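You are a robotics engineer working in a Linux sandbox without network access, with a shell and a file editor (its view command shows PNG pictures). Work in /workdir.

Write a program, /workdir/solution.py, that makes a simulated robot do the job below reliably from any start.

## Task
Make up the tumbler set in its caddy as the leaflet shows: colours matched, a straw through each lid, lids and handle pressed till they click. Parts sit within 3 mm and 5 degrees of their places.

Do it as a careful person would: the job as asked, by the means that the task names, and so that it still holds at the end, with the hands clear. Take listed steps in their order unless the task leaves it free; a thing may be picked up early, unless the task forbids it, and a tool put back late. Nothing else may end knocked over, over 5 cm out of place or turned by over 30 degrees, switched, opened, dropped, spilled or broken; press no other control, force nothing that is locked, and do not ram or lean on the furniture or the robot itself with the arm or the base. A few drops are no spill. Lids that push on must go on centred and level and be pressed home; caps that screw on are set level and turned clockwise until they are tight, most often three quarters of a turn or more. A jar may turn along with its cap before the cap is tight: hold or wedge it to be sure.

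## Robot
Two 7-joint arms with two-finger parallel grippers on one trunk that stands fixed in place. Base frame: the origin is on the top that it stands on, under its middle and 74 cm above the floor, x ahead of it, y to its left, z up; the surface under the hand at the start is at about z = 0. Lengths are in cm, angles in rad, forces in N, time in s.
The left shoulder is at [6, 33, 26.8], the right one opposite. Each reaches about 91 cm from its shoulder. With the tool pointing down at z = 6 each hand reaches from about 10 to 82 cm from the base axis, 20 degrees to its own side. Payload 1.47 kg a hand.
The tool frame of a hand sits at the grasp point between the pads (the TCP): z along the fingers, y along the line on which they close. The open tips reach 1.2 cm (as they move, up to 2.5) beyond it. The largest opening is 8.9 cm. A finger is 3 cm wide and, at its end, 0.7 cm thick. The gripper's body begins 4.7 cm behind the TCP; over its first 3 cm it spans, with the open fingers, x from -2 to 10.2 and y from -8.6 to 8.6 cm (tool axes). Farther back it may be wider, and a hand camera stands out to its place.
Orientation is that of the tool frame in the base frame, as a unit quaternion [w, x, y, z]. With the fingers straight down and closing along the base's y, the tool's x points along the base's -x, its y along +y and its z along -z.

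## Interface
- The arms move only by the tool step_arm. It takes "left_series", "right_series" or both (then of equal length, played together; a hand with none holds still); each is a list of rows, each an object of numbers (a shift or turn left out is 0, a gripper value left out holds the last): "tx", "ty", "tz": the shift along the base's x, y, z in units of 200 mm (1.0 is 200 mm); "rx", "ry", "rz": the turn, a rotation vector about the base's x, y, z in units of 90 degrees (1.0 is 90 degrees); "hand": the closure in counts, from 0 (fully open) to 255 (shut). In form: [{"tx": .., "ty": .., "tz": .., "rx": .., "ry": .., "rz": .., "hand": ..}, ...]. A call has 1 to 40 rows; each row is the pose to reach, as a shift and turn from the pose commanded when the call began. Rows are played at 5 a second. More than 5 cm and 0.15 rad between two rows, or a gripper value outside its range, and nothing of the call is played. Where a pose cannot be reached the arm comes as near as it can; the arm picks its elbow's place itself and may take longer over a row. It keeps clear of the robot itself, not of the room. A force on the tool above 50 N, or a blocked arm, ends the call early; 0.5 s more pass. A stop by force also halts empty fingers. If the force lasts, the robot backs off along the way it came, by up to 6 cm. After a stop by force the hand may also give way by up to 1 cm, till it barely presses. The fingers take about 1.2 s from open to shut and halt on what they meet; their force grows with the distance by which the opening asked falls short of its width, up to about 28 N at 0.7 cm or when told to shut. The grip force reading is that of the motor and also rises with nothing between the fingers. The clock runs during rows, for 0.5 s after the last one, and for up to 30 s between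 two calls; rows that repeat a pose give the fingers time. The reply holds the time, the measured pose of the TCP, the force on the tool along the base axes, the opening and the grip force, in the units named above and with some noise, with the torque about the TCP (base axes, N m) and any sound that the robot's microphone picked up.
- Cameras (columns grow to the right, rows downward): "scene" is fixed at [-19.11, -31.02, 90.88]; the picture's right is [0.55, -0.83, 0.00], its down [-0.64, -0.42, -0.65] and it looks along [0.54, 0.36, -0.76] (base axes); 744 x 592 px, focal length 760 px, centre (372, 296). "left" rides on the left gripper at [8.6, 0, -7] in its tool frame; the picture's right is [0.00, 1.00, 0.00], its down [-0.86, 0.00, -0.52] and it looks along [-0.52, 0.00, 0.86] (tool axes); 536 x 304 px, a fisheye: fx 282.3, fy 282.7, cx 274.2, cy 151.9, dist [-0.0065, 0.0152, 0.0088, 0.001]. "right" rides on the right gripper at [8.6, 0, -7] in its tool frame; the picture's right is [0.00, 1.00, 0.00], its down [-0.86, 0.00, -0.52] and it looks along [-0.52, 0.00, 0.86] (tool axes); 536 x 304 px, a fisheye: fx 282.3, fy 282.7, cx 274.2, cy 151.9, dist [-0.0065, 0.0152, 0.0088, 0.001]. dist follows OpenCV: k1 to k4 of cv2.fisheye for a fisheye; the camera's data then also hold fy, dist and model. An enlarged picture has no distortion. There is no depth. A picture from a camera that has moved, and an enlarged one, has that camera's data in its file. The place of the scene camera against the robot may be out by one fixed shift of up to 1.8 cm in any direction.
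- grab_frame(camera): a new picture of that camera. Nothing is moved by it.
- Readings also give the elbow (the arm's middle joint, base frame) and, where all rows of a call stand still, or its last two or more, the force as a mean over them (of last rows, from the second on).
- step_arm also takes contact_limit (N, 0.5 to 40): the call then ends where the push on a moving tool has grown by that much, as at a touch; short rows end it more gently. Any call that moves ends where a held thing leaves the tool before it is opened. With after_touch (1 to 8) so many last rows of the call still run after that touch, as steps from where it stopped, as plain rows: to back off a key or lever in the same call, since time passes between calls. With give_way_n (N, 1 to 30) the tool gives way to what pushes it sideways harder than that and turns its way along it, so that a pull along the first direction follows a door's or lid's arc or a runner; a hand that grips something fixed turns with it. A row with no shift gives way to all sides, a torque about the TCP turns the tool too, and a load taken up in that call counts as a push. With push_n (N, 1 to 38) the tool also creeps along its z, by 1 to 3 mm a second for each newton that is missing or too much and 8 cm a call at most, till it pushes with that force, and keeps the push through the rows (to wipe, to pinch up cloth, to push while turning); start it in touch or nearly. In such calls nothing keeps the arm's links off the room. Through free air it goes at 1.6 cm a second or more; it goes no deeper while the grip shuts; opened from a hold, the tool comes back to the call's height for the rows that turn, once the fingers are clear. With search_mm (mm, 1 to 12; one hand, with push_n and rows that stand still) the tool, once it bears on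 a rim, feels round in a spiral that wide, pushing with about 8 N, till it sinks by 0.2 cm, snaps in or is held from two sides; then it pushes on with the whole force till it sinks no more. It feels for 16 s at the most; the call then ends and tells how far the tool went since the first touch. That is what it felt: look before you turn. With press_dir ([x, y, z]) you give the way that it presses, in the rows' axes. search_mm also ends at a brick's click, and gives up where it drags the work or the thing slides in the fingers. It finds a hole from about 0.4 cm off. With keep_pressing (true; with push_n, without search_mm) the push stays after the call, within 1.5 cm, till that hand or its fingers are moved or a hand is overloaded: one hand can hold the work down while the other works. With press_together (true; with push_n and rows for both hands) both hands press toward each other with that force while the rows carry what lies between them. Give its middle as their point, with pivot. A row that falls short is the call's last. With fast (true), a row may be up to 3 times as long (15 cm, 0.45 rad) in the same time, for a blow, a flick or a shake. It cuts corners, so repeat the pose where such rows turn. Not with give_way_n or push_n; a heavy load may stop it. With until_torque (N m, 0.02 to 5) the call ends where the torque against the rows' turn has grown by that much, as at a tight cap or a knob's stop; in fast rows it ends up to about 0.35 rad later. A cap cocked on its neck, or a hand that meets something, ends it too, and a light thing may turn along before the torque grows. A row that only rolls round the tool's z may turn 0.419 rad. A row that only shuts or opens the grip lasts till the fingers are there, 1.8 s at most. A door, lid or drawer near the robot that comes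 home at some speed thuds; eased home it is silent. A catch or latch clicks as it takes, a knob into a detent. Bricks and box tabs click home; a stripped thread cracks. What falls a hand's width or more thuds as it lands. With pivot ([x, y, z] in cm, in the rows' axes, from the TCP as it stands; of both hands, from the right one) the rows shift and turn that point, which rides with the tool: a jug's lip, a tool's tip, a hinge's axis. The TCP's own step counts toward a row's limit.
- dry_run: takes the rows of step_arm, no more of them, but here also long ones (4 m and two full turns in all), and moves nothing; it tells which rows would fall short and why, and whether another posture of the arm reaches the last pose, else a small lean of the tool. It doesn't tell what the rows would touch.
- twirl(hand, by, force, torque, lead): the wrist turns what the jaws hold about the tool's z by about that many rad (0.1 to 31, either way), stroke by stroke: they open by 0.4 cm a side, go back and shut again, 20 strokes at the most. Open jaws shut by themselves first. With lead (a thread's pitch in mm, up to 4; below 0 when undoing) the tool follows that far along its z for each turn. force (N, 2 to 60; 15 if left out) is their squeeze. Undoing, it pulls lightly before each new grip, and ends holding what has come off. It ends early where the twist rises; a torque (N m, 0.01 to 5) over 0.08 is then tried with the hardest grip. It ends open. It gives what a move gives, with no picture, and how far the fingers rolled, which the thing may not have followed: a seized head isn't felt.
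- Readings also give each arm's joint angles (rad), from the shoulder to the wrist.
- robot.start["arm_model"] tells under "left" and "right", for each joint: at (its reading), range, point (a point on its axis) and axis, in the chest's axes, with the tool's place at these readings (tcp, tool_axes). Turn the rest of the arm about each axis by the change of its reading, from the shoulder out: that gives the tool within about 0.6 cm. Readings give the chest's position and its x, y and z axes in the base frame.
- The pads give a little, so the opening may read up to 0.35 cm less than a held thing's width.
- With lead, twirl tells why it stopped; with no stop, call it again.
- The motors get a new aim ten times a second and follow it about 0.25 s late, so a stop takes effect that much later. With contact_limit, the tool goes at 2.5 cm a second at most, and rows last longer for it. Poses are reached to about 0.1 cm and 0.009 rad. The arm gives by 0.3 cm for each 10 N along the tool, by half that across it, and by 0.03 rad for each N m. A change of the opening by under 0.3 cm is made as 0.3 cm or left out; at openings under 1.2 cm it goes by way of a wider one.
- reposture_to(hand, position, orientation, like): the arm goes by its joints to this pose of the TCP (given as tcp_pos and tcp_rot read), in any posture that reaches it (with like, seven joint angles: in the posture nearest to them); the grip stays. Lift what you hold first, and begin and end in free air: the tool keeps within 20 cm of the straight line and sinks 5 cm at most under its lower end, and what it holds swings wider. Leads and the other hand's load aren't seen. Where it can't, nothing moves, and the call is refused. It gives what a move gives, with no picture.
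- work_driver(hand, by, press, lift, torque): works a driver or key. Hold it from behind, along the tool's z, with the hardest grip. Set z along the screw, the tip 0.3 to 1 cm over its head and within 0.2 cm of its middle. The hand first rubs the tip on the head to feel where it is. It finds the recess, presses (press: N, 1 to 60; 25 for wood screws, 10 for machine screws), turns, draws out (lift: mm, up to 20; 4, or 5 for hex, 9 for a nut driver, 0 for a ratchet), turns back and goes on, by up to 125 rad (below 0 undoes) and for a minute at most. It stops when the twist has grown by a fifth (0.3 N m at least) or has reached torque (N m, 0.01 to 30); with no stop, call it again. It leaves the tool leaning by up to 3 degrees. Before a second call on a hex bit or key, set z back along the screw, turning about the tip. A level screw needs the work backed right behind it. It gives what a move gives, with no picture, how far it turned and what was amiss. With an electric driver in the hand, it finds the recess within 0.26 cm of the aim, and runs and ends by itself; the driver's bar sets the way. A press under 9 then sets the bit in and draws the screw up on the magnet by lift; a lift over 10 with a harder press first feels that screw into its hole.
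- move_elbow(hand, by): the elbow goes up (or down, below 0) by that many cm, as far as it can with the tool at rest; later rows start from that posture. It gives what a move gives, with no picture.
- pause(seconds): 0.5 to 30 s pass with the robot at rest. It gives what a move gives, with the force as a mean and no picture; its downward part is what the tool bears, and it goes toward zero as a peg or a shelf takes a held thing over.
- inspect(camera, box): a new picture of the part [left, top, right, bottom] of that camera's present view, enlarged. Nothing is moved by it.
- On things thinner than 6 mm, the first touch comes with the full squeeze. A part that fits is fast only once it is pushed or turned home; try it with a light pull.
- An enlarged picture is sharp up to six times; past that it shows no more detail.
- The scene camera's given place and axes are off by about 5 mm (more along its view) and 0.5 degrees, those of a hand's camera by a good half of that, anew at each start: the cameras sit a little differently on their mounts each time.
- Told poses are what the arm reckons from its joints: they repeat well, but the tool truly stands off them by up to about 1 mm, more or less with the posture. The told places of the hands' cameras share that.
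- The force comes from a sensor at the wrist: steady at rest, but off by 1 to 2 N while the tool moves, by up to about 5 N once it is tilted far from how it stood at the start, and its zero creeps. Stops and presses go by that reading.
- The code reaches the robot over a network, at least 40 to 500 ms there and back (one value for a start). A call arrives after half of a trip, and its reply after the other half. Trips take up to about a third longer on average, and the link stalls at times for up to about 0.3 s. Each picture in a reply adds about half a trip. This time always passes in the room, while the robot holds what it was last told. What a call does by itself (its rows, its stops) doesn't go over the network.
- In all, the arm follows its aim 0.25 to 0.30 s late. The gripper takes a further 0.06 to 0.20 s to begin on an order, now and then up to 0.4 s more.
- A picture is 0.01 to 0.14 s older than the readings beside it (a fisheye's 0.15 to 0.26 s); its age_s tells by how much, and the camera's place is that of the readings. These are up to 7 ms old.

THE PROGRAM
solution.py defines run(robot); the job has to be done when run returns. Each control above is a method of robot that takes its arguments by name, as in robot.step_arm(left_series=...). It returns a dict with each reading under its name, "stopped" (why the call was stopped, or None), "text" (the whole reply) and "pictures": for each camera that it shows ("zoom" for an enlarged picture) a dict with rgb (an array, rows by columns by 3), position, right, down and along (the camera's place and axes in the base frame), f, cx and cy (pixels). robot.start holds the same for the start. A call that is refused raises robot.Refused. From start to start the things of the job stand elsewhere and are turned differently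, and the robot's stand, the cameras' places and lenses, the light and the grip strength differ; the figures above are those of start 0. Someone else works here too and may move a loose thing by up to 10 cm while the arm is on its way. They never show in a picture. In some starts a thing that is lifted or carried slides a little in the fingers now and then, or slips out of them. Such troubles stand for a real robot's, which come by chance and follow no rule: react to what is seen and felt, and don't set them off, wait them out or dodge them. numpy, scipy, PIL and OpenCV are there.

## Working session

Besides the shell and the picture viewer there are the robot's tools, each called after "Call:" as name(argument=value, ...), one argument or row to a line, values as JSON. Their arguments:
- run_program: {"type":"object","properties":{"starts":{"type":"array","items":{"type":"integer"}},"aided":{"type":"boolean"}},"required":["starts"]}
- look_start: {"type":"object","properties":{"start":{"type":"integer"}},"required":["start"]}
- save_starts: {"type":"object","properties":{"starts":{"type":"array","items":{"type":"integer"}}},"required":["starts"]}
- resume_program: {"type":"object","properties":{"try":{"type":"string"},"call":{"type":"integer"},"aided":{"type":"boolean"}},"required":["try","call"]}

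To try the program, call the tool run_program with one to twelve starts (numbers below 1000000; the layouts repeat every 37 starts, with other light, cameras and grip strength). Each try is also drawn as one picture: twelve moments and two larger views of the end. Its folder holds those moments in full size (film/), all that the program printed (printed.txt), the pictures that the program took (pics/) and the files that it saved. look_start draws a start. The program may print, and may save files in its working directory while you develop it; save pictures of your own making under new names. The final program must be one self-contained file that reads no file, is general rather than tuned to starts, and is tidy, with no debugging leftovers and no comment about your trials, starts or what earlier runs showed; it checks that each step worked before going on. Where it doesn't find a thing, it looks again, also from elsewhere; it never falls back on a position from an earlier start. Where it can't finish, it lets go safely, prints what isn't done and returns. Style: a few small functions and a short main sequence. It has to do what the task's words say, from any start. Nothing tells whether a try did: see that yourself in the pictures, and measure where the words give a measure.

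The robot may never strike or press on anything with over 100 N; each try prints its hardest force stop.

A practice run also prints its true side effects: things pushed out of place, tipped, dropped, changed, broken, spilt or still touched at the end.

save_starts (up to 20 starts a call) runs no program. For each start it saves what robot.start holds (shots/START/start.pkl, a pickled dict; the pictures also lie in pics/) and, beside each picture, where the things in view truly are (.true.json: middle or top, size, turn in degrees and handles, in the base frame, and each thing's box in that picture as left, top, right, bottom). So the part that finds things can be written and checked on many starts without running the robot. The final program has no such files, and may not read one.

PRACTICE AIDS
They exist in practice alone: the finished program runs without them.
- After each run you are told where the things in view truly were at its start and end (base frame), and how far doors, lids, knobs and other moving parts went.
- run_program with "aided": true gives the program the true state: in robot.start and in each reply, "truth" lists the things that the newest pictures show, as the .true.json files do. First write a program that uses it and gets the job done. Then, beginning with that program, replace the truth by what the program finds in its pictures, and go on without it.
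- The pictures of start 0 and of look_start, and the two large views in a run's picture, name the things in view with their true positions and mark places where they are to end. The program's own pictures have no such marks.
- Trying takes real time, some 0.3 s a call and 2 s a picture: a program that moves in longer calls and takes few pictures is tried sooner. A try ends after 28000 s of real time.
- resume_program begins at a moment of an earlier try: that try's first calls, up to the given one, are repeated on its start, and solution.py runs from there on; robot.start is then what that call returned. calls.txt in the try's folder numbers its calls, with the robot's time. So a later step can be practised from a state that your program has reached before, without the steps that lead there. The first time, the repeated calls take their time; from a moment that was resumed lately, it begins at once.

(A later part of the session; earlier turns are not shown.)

View /workdir/tmp/sheet0.png

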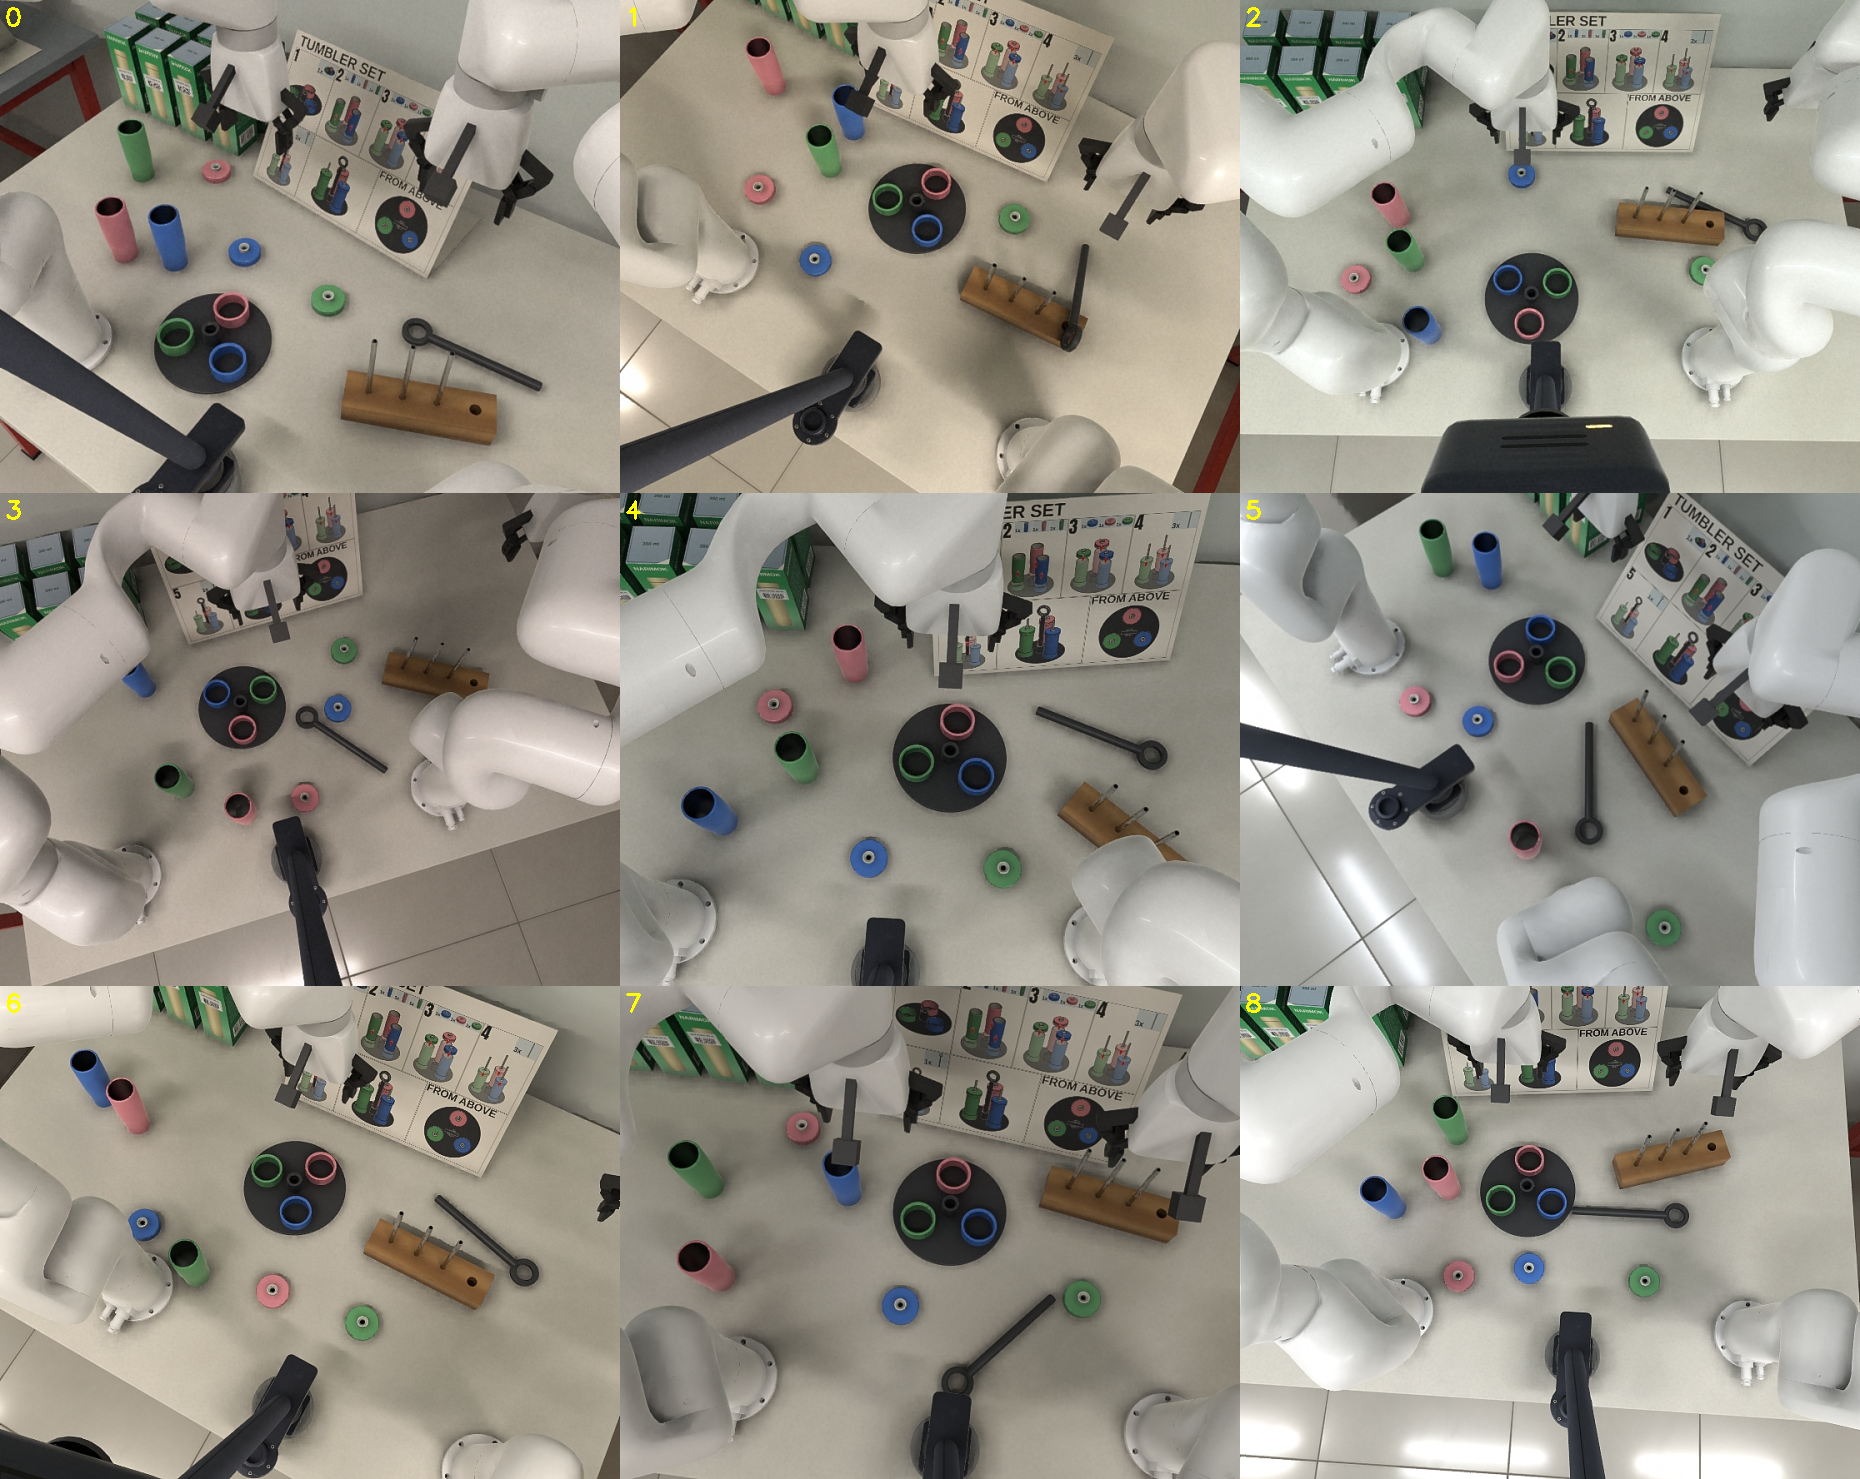

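View /workdir/tmp/sheet1.png

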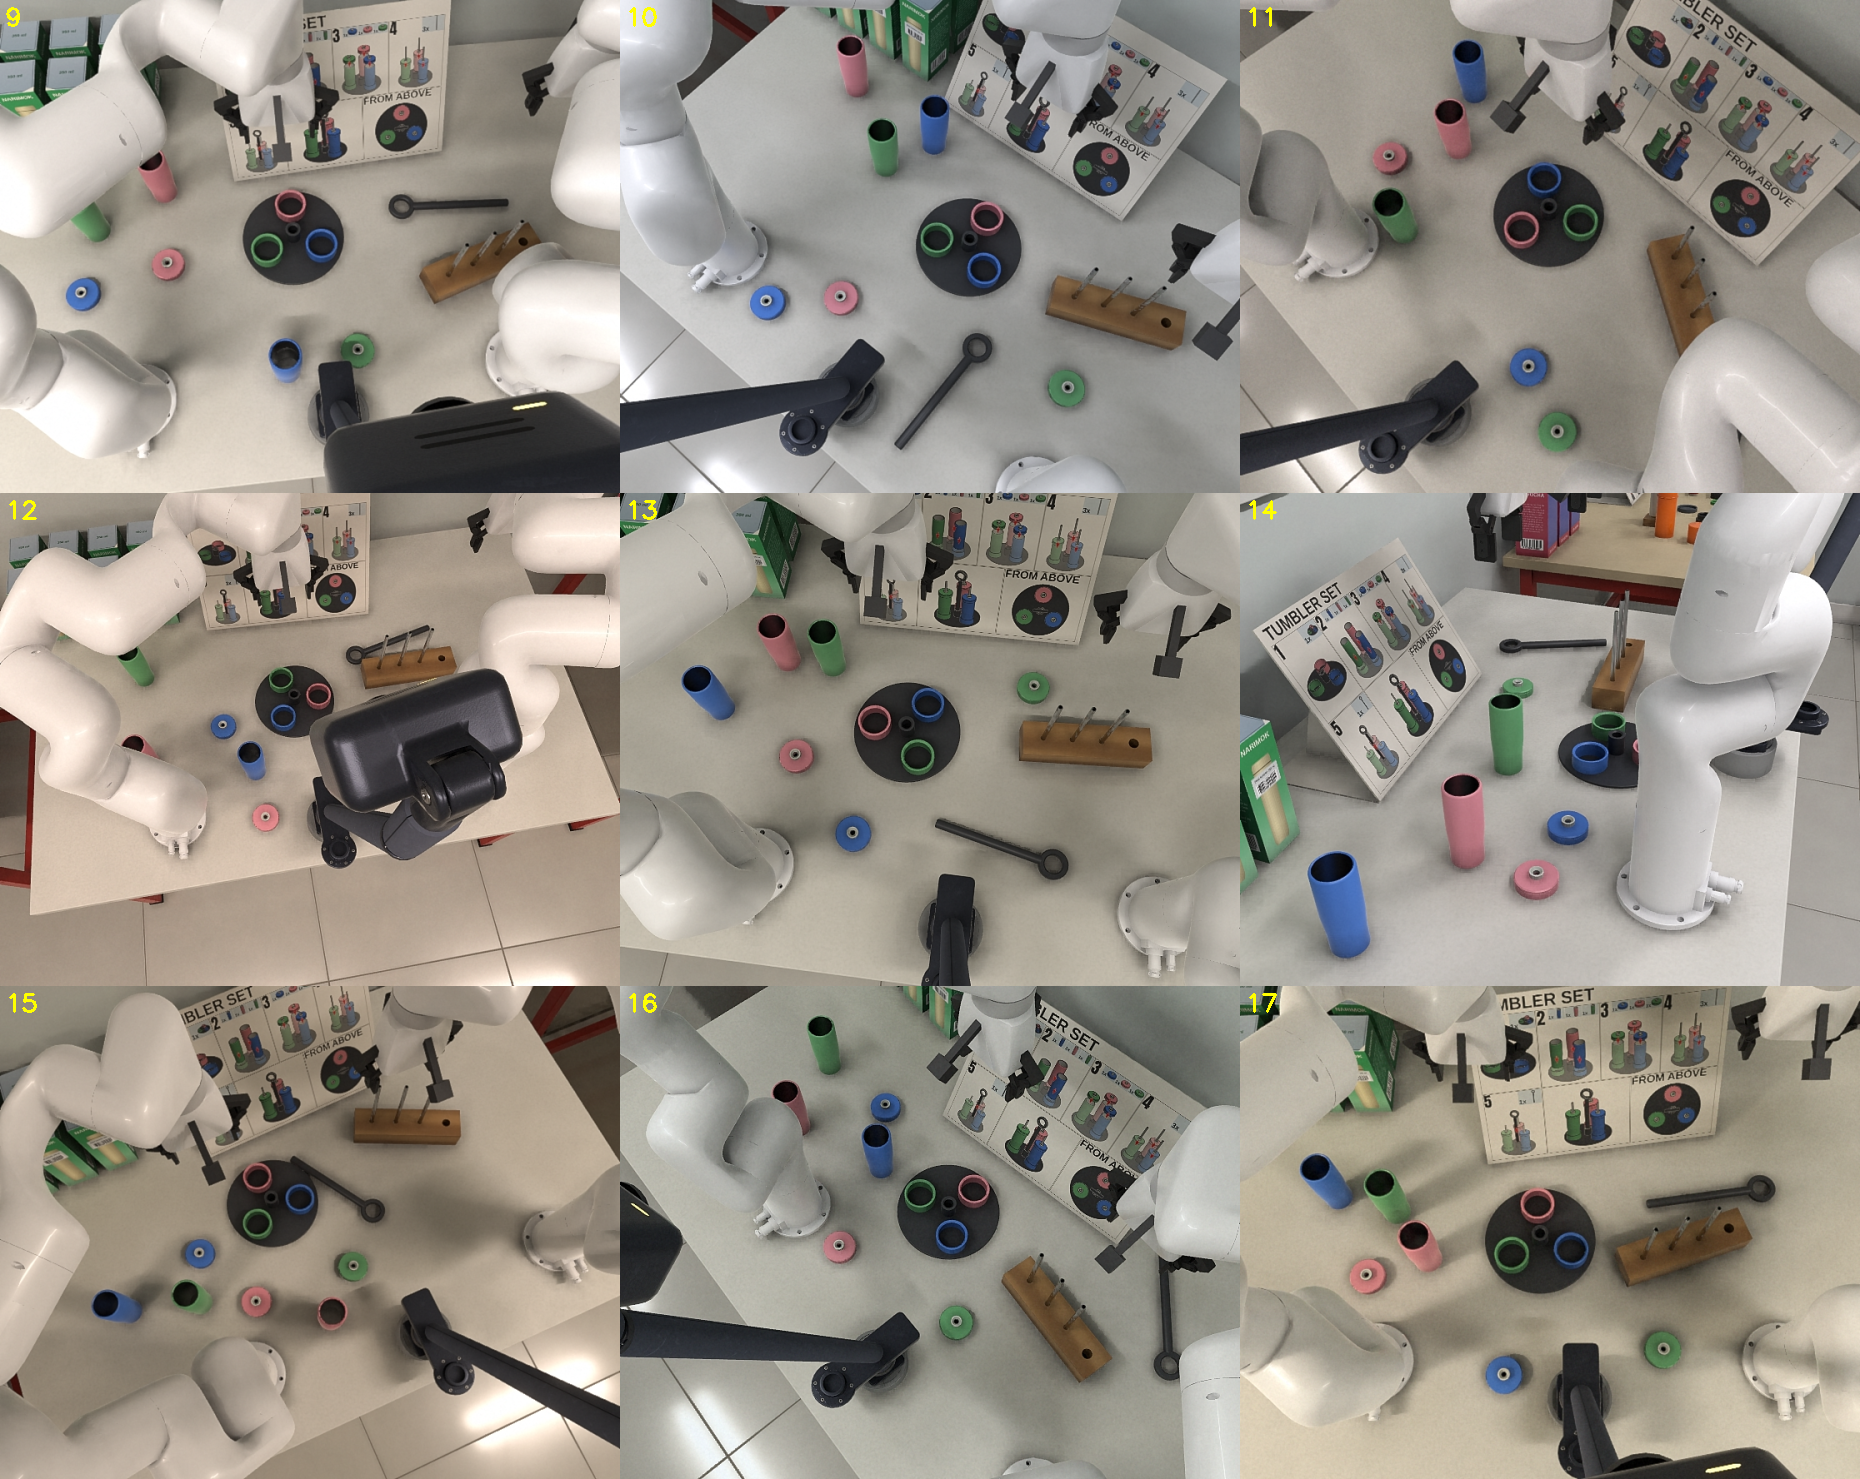

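View /workdir/tmp/sheet2.png

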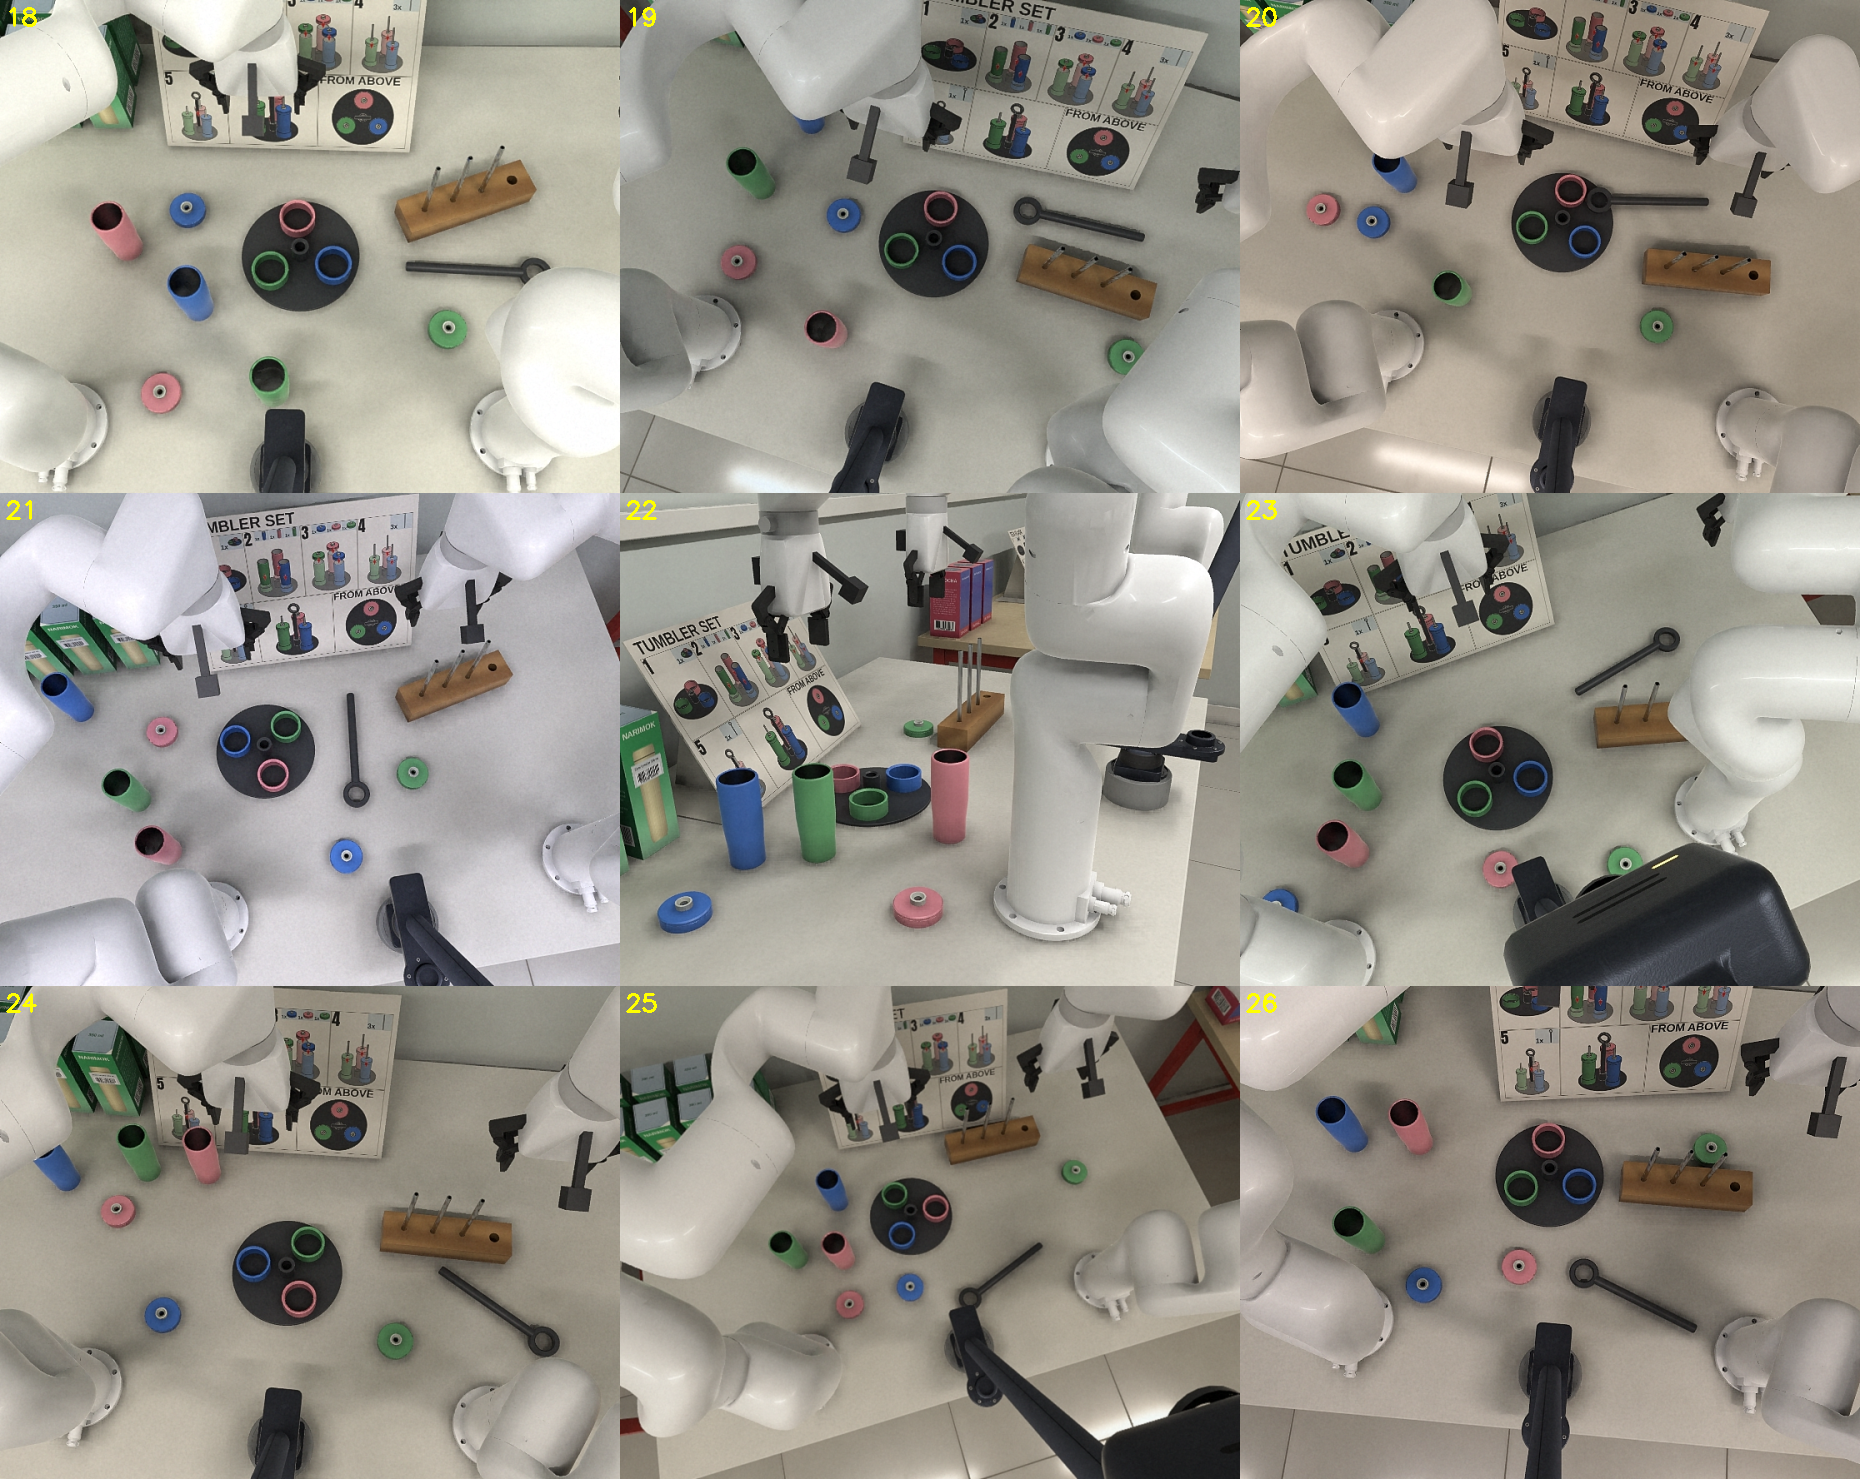

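View /workdir/tmp/sheet3.png

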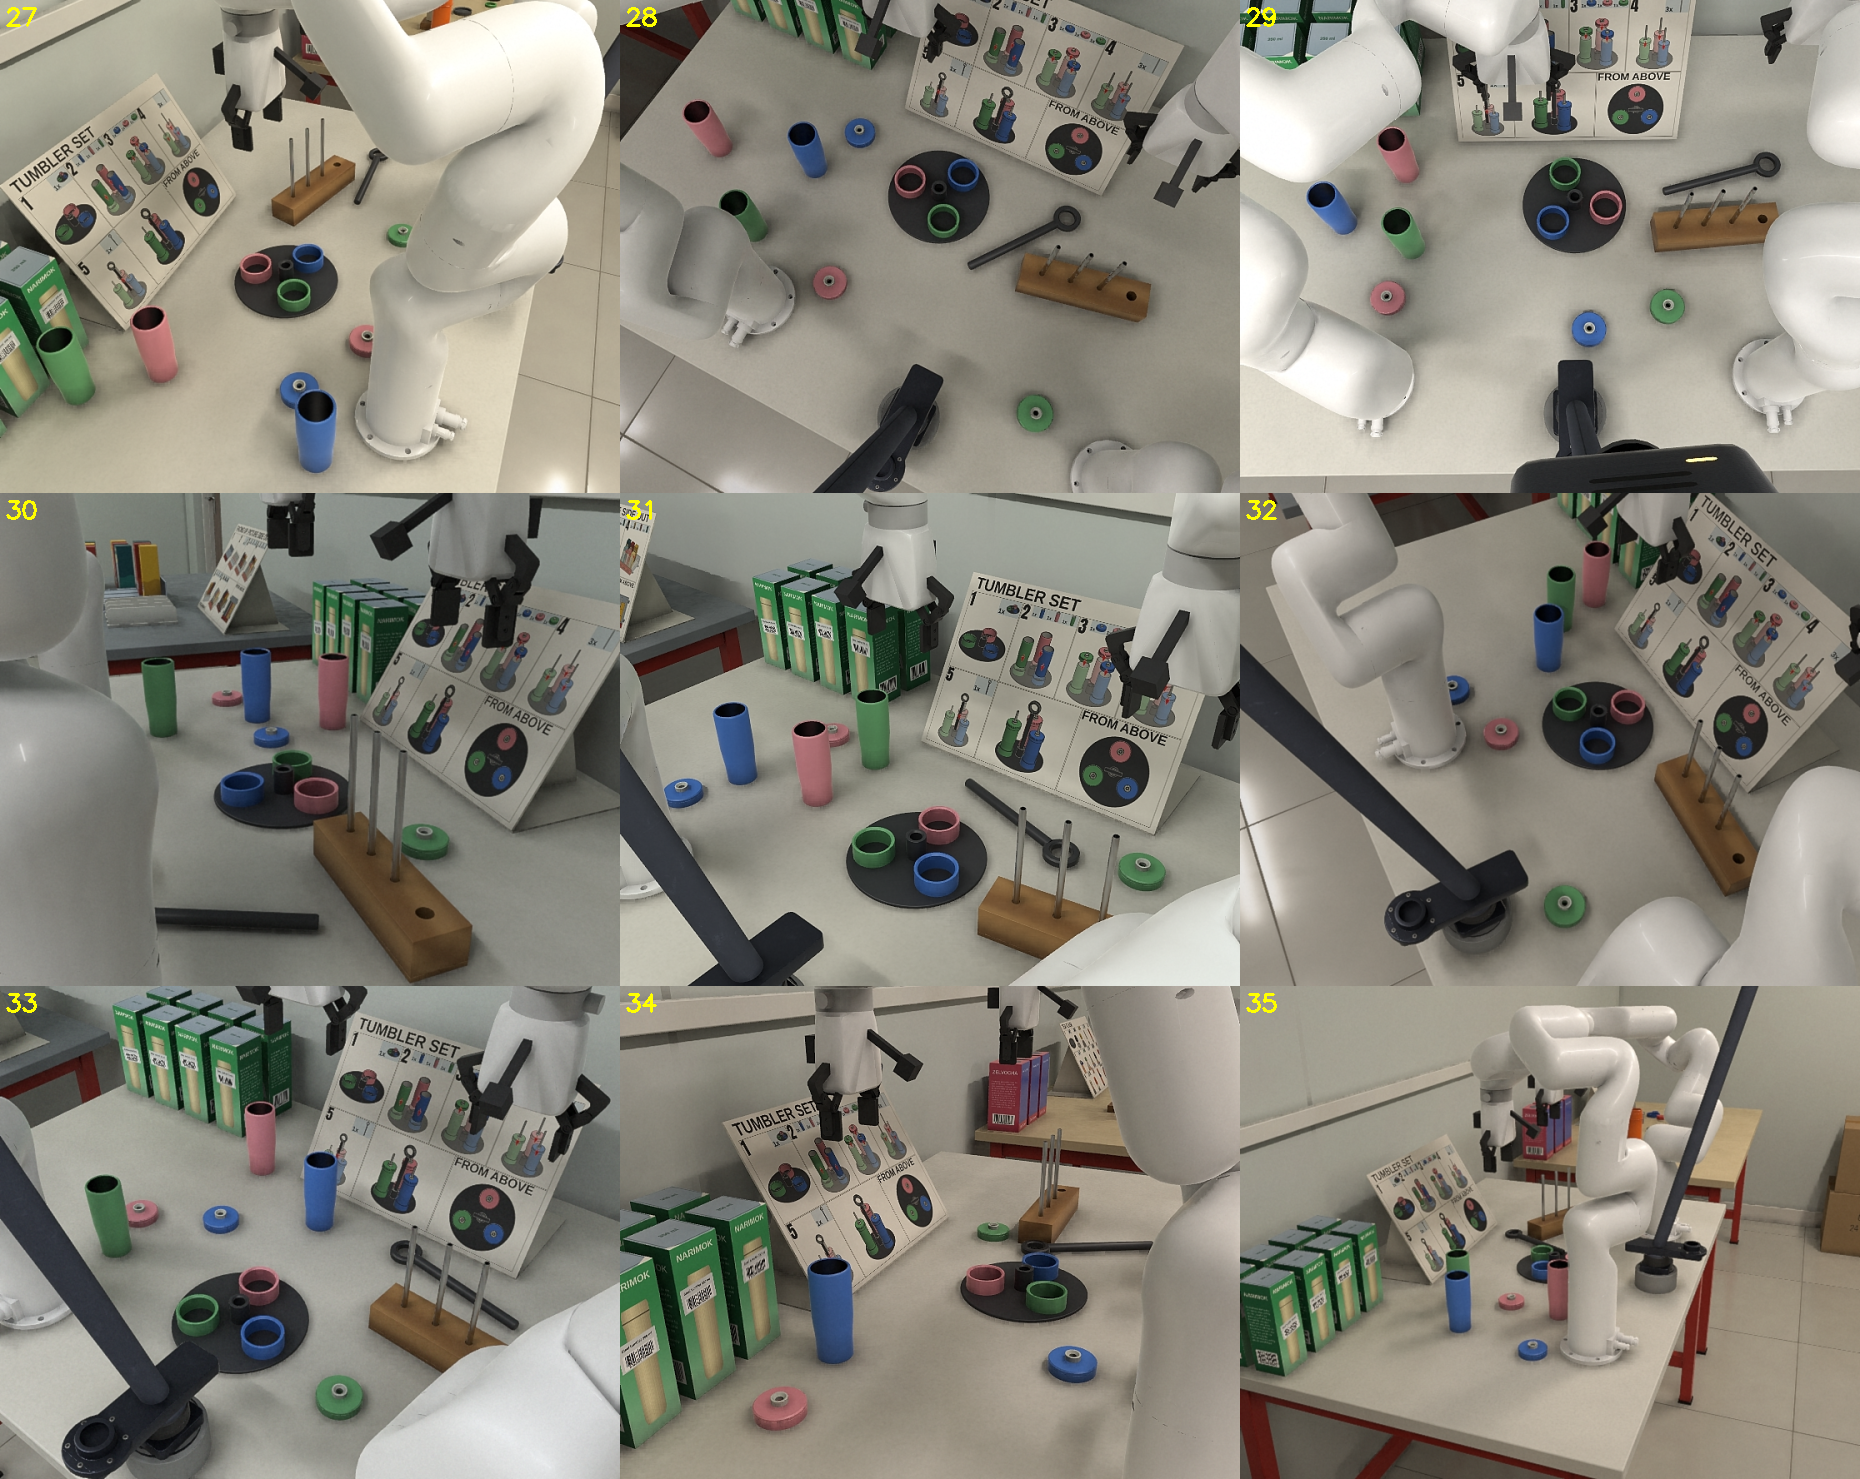

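```bash
cd /workdir; cat > tmp/truth.py <<'EOF'
import json, pickle, numpy as np
def truth(i):
    out=[]
    for c in ['scene','left','right']:
        for t in json.load(open(f'/workdir/shots/{i}/pics/000_{c}.true.json'))['things']:
            if not any(o['name']==t['name'] and np.allclose(o['centre'],t['centre'],atol=0.2) for o in out): out.append(t)
    return out
if __name__=='__main__':
  for i in range(37):
    T=truth(i); d=pickle.load(open(f'/workdir/shots/{i}/start.pkl','rb'))
    g=lambda n:[t for t in T if t['name']==n]
    f=lambda ts:' '.join('(%.0f,%.0f)'%tuple(t['centre'][:2]) for t in ts)
    fy=lambda ts:' '.join('(%.0f,%.0f,y%d,t%d)'%(*t['centre'][:2],t['yaw'],t['tilt']) for t in ts)
    print(i,'cad',fy(g('tumbler caddy')),'tum',f(g('straw tumbler')),'lid',f(g('straw lid')),'h',fy(g('caddy handle')),'blk',fy(g('straw block')),'leaf',fy(g('tumbler leaflet')), 'z',g('tumbler caddy')[0]['foot_top_z'][0])
EOF
python3 tmp/truth.py; python3 -c "
import sys; sys.path.insert(0,'tmp')
from truth import *
S={}
for i in range(37):
    for t in truth(i): S.setdefault(t['name'],set()).add(tuple(t['size']))
print(S)
"
```

```text
0 cad (19,14,y-85,t0) tum (42,52) (25,40) (28,31) lid (36,3) (51,39) (37,21) h (39,-22,y-176,t90) blk (26,-19,y-67,t0) leaf (61,11,y-96,t0) z 0.0
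1 cad (34,8,y-99,t0) tum (33,28) (42,49) (42,28) lid (42,-9) (21,36) (15,18) h (34,-26,y149,t72) blk (27,-19,y-85,t0) leaf (60,11,y-85,t0) z 0.0
2 cad (18,3,y87,t0) tum (25,28) (35,32) (10,23) lid (24,-33) (21,39) (46,6) h (38,-36,y-27,t90) blk (34,-26,y-95,t0) leaf (62,-11,y-89,t0) z 0.0
3 cad (35,3,y79,t0) tum (21,19) (12,8) (45,22) lid (41,-23) (12,-5) (28,-17) h (21,-16,y129,t90) blk (29,-40,y-119,t0) leaf (63,-10,y-88,t0) z 0.0
4 cad (35,-8,y-100,t0) tum (31,16) (50,9) (22,28) lid (16,-17) (42,22) (17,4) h (40,-34,y-20,t90) blk (21,-37,y-128,t0) leaf (62,-24,y-83,t0) z 0.0
5 cad (30,11,y76,t0) tum (27,40) (7,-17) (34,31) lid (17,-42) (6,18) (13,7) h (23,-15,y-39,t90) blk (35,-19,y-96,t0) leaf (57,-9,y-86,t0) z 0.0
6 cad (36,18,y-119,t0) tum (13,25) (33,51) (35,60) lid (19,-5) (16,11) (16,38) h (43,-18,y-16,t90) blk (34,-10,y-90,t0) leaf (63,9,y-88,t0) z 0.0
7 cad (38,4,y-89,t0) tum (37,45) (21,39) (39,21) lid (25,-19) (50,31) (20,10) h (16,-7,y-132,t90) blk (42,-23,y-100,t0) leaf (62,-4,y-97,t0) z 0.0
8 cad (32,10,y-90,t0) tum (43,26) (31,26) (26,37) lid (15,-13) (13,22) (16,9) h (28,-10,y1,t90) blk (39,-18,y-73,t0) leaf (63,8,y-85,t0) z 0.0
9 cad (34,4,y-91,t0) tum (39,41) (46,28) (9,8) lid (11,-5) (30,28) (26,43) h (37,-26,y177,t90) blk (24,-29,y-72,t0) leaf (58,-6,y-86,t0) z 0.0
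10 cad (34,1,y-87,t0) tum (37,23) (47,39) (46,19) lid (23,-27) (12,12) (3,21) h (10,-12,y89,t90) blk (38,-27,y-68,t0) leaf (65,2,y-90,t0) z 0.0
11 cad (35,13,y85,t0) tum (15,28) (32,33) (42,40) lid (12,-15) (22,40) (15,-4) h (36,-31,y118,t90) blk (40,-14,y-119,t0) leaf (63,4,y-87,t0) z 0.0
12 cad (30,3,y175,t0) tum (43,39) (20,38) (14,15) lid (19,-24) (3,14) (26,21) h (42,-23,y-166,t90) blk (34,-26,y-90,t0) leaf (62,1,y-93,t0) z 0.0
13 cad (33,11,y-3,t0) tum (44,27) (44,36) (33,46) lid (44,-11) (26,30) (13,18) h (14,-7,y-13,t90) blk (33,-20,y-87,t0) leaf (63,2,y-89,t0) z 0.0
14 cad (20,5,y88,t0) tum (35,14) (33,36) (40,53) lid (43,-9) (22,37) (22,26) h (43,-29,y114,t90) blk (26,-19,y-87,t0) leaf (61,9,y-87,t0) z 0.0
15 cad (37,16,y-82,t0) tum (23,37) (10,15) (27,51) lid (18,7) (19,27) (32,34) h (34,3,y-58,t90) blk (40,-16,y-115,t0) leaf (62,4,y-88,t0) z 0.0
16 cad (27,14,y-94,t0) tum (29,55) (16,47) (23,30) lid (15,-3) (7,21) (32,39) h (44,-25,y-44,t90) blk (28,-14,y-94,t0) leaf (53,12,y-80,t0) z 0.0
17 cad (27,6,y-85,t0) tum (32,31) (24,25) (35,42) lid (8,-14) (20,35) (4,12) h (35,-24,y8,t90) blk (25,-18,y-71,t0) leaf (54,-4,y-82,t0) z 0.0
18 cad (34,-1,y-84,t0) tum (12,2) (35,27) (25,15) lid (21,-24) (11,19) (41,18) h (31,-30,y-3,t90) blk (43,-28,y-69,t0) leaf (63,1,y-91,t0) z 0.0
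19 cad (33,1,y-84,t0) tum (33,33) (12,12) (48,29) lid (24,-36) (19,32) (32,18) h (44,-22,y-176,t90) blk (34,-26,y-90,t0) leaf (60,-8,y-84,t0) z 0.0
20 cad (35,7,y-93,t0) tum (18,23) (48,22) (36,38) lid (19,-14) (28,52) (27,42) h (42,-8,y-168,t89) blk (31,-20,y-84,t0) leaf (63,4,y-93,t0) z 0.0
21 cad (35,20,y98,t0) tum (29,45) (19,40) (49,55) lid (26,-7) (42,39) (13,8) h (33,3,y-97,t90) blk (42,-19,y-77,t0) leaf (63,8,y-91,t0) z 0.0
22 cad (38,17,y-95,t0) tum (37,35) (23,23) (45,40) lid (43,-10) (20,40) (44,52) h (19,-14,y26,t90) blk (34,-16,y-90,t0) leaf (62,14,y-85,t0) z 0.0
23 cad (25,-1,y-91,t0) tum (30,21) (21,26) (43,17) lid (3,-15) (10,4) (17,39) h (37,-32,y11,t90) blk (23,-31,y-107,t0) leaf (59,-1,y-89,t0) z 0.0
24 cad (29,2,y117,t0) tum (46,30) (47,19) (43,44) lid (18,-17) (37,34) (19,22) h (25,-34,y-33,t90) blk (37,-25,y-91,t0) leaf (62,8,y-89,t0) z 0.0
25 cad (32,4,y175,t0) tum (29,31) (26,21) (40,19) lid (32,-37) (16,22) (16,8) h (13,-12,y-159,t90) blk (45,-20,y-91,t0) leaf (62,-6,y-94,t0) z 0.0
26 cad (34,3,y-83,t0) tum (20,33) (38,27) (38,38) lid (41,-25) (17,7) (13,22) h (14,-13,y158,t90) blk (34,-20,y-90,t0) leaf (60,-6,y-82,t0) z 0.0
27 cad (34,13,y-81,t0) tum (52,47) (43,39) (15,43) lid (17,-7) (15,21) (21,34) h (30,-26,y-175,t90) blk (39,-14,y-105,t0) leaf (64,14,y-87,t0) z 0.0
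28 cad (38,14,y5,t0) tum (17,41) (28,56) (33,38) lid (10,-18) (14,23) (43,34) h (38,-4,y54,t90) blk (33,-17,y-78,t0) leaf (62,7,y-90,t0) z 0.0
29 cad (38,-1,y166,t0) tum (30,29) (45,31) (35,41) lid (18,-17) (20,32) (14,-3) h (43,-29,y15,t90) blk (32,-26,y-85,t0) leaf (61,0,y-90,t0) z 0.0
30 cad (32,10,y-149,t0) tum (19,38) (47,32) (36,40) lid (43,-8) (32,51) (35,29) h (16,-14,y-112,t90) blk (34,-16,y-87,t0) leaf (63,12,y-87,t0) z 0.0
31 cad (30,6,y-83,t0) tum (44,26) (31,26) (27,40) lid (47,-20) (45,38) (18,43) h (45,-1,y-15,t90) blk (30,-19,y-78,t0) leaf (64,4,y-88,t0) z 0.0
32 cad (33,22,y-92,t0) tum (39,47) (48,50) (32,39) lid (12,-4) (17,28) (14,41) h (46,-17,y-51,t90) blk (37,-3,y-95,t0) leaf (57,20,y-91,t0) z 0.0
33 cad (20,7,y-77,t0) tum (20,32) (52,29) (45,11) lid (18,-12) (28,36) (35,24) h (44,-14,y168,t90) blk (32,-20,y-94,t0) leaf (62,-0,y-92,t0) z 0.0
34 cad (32,-7,y-69,t0) tum (48,20) lid (43,-25) (47,32) (20,10) h (26,-25,y118,t90) blk (35,-35,y-89,t0) leaf (64,-9,y-91,t0) z 0.0
35 cad (26,-1,y113,t0) tum (40,25) (17,22) (35,35) lid (20,-27) (29,21) (16,38) h (36,-13,y63,t92) blk (33,-27,y-117,t0) leaf (61,-2,y-88,t0) z 0.0
36 cad (28,12,y-28,t0) tum (23,34) (10,1) (38,42) lid (40,-9) (44,32) (29,52) h (34,-37,y77,t90) blk (25,-20,y-63,t0) leaf (58,4,y-86,t0) z 0.0
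{'tumbler caddy': {(19.2, 19.2, 4.0)}, 'straw tumbler': {(5.0, 5.0, 12.5)}, 'steel straw': {(0.8, 0.8, 17.5)}, 'straw lid': {(5.9, 5.9, 2.2)}, 'caddy handle': {(5.0, 1.6, 23.1)}, 'tumbler leaflet': {(42.0, 19.3, 26.5)}, 'straw block': {(22.0, 6.0, 4.5)}, 'tumbler box': {(6.7, 6.9, 19.0)}}
```

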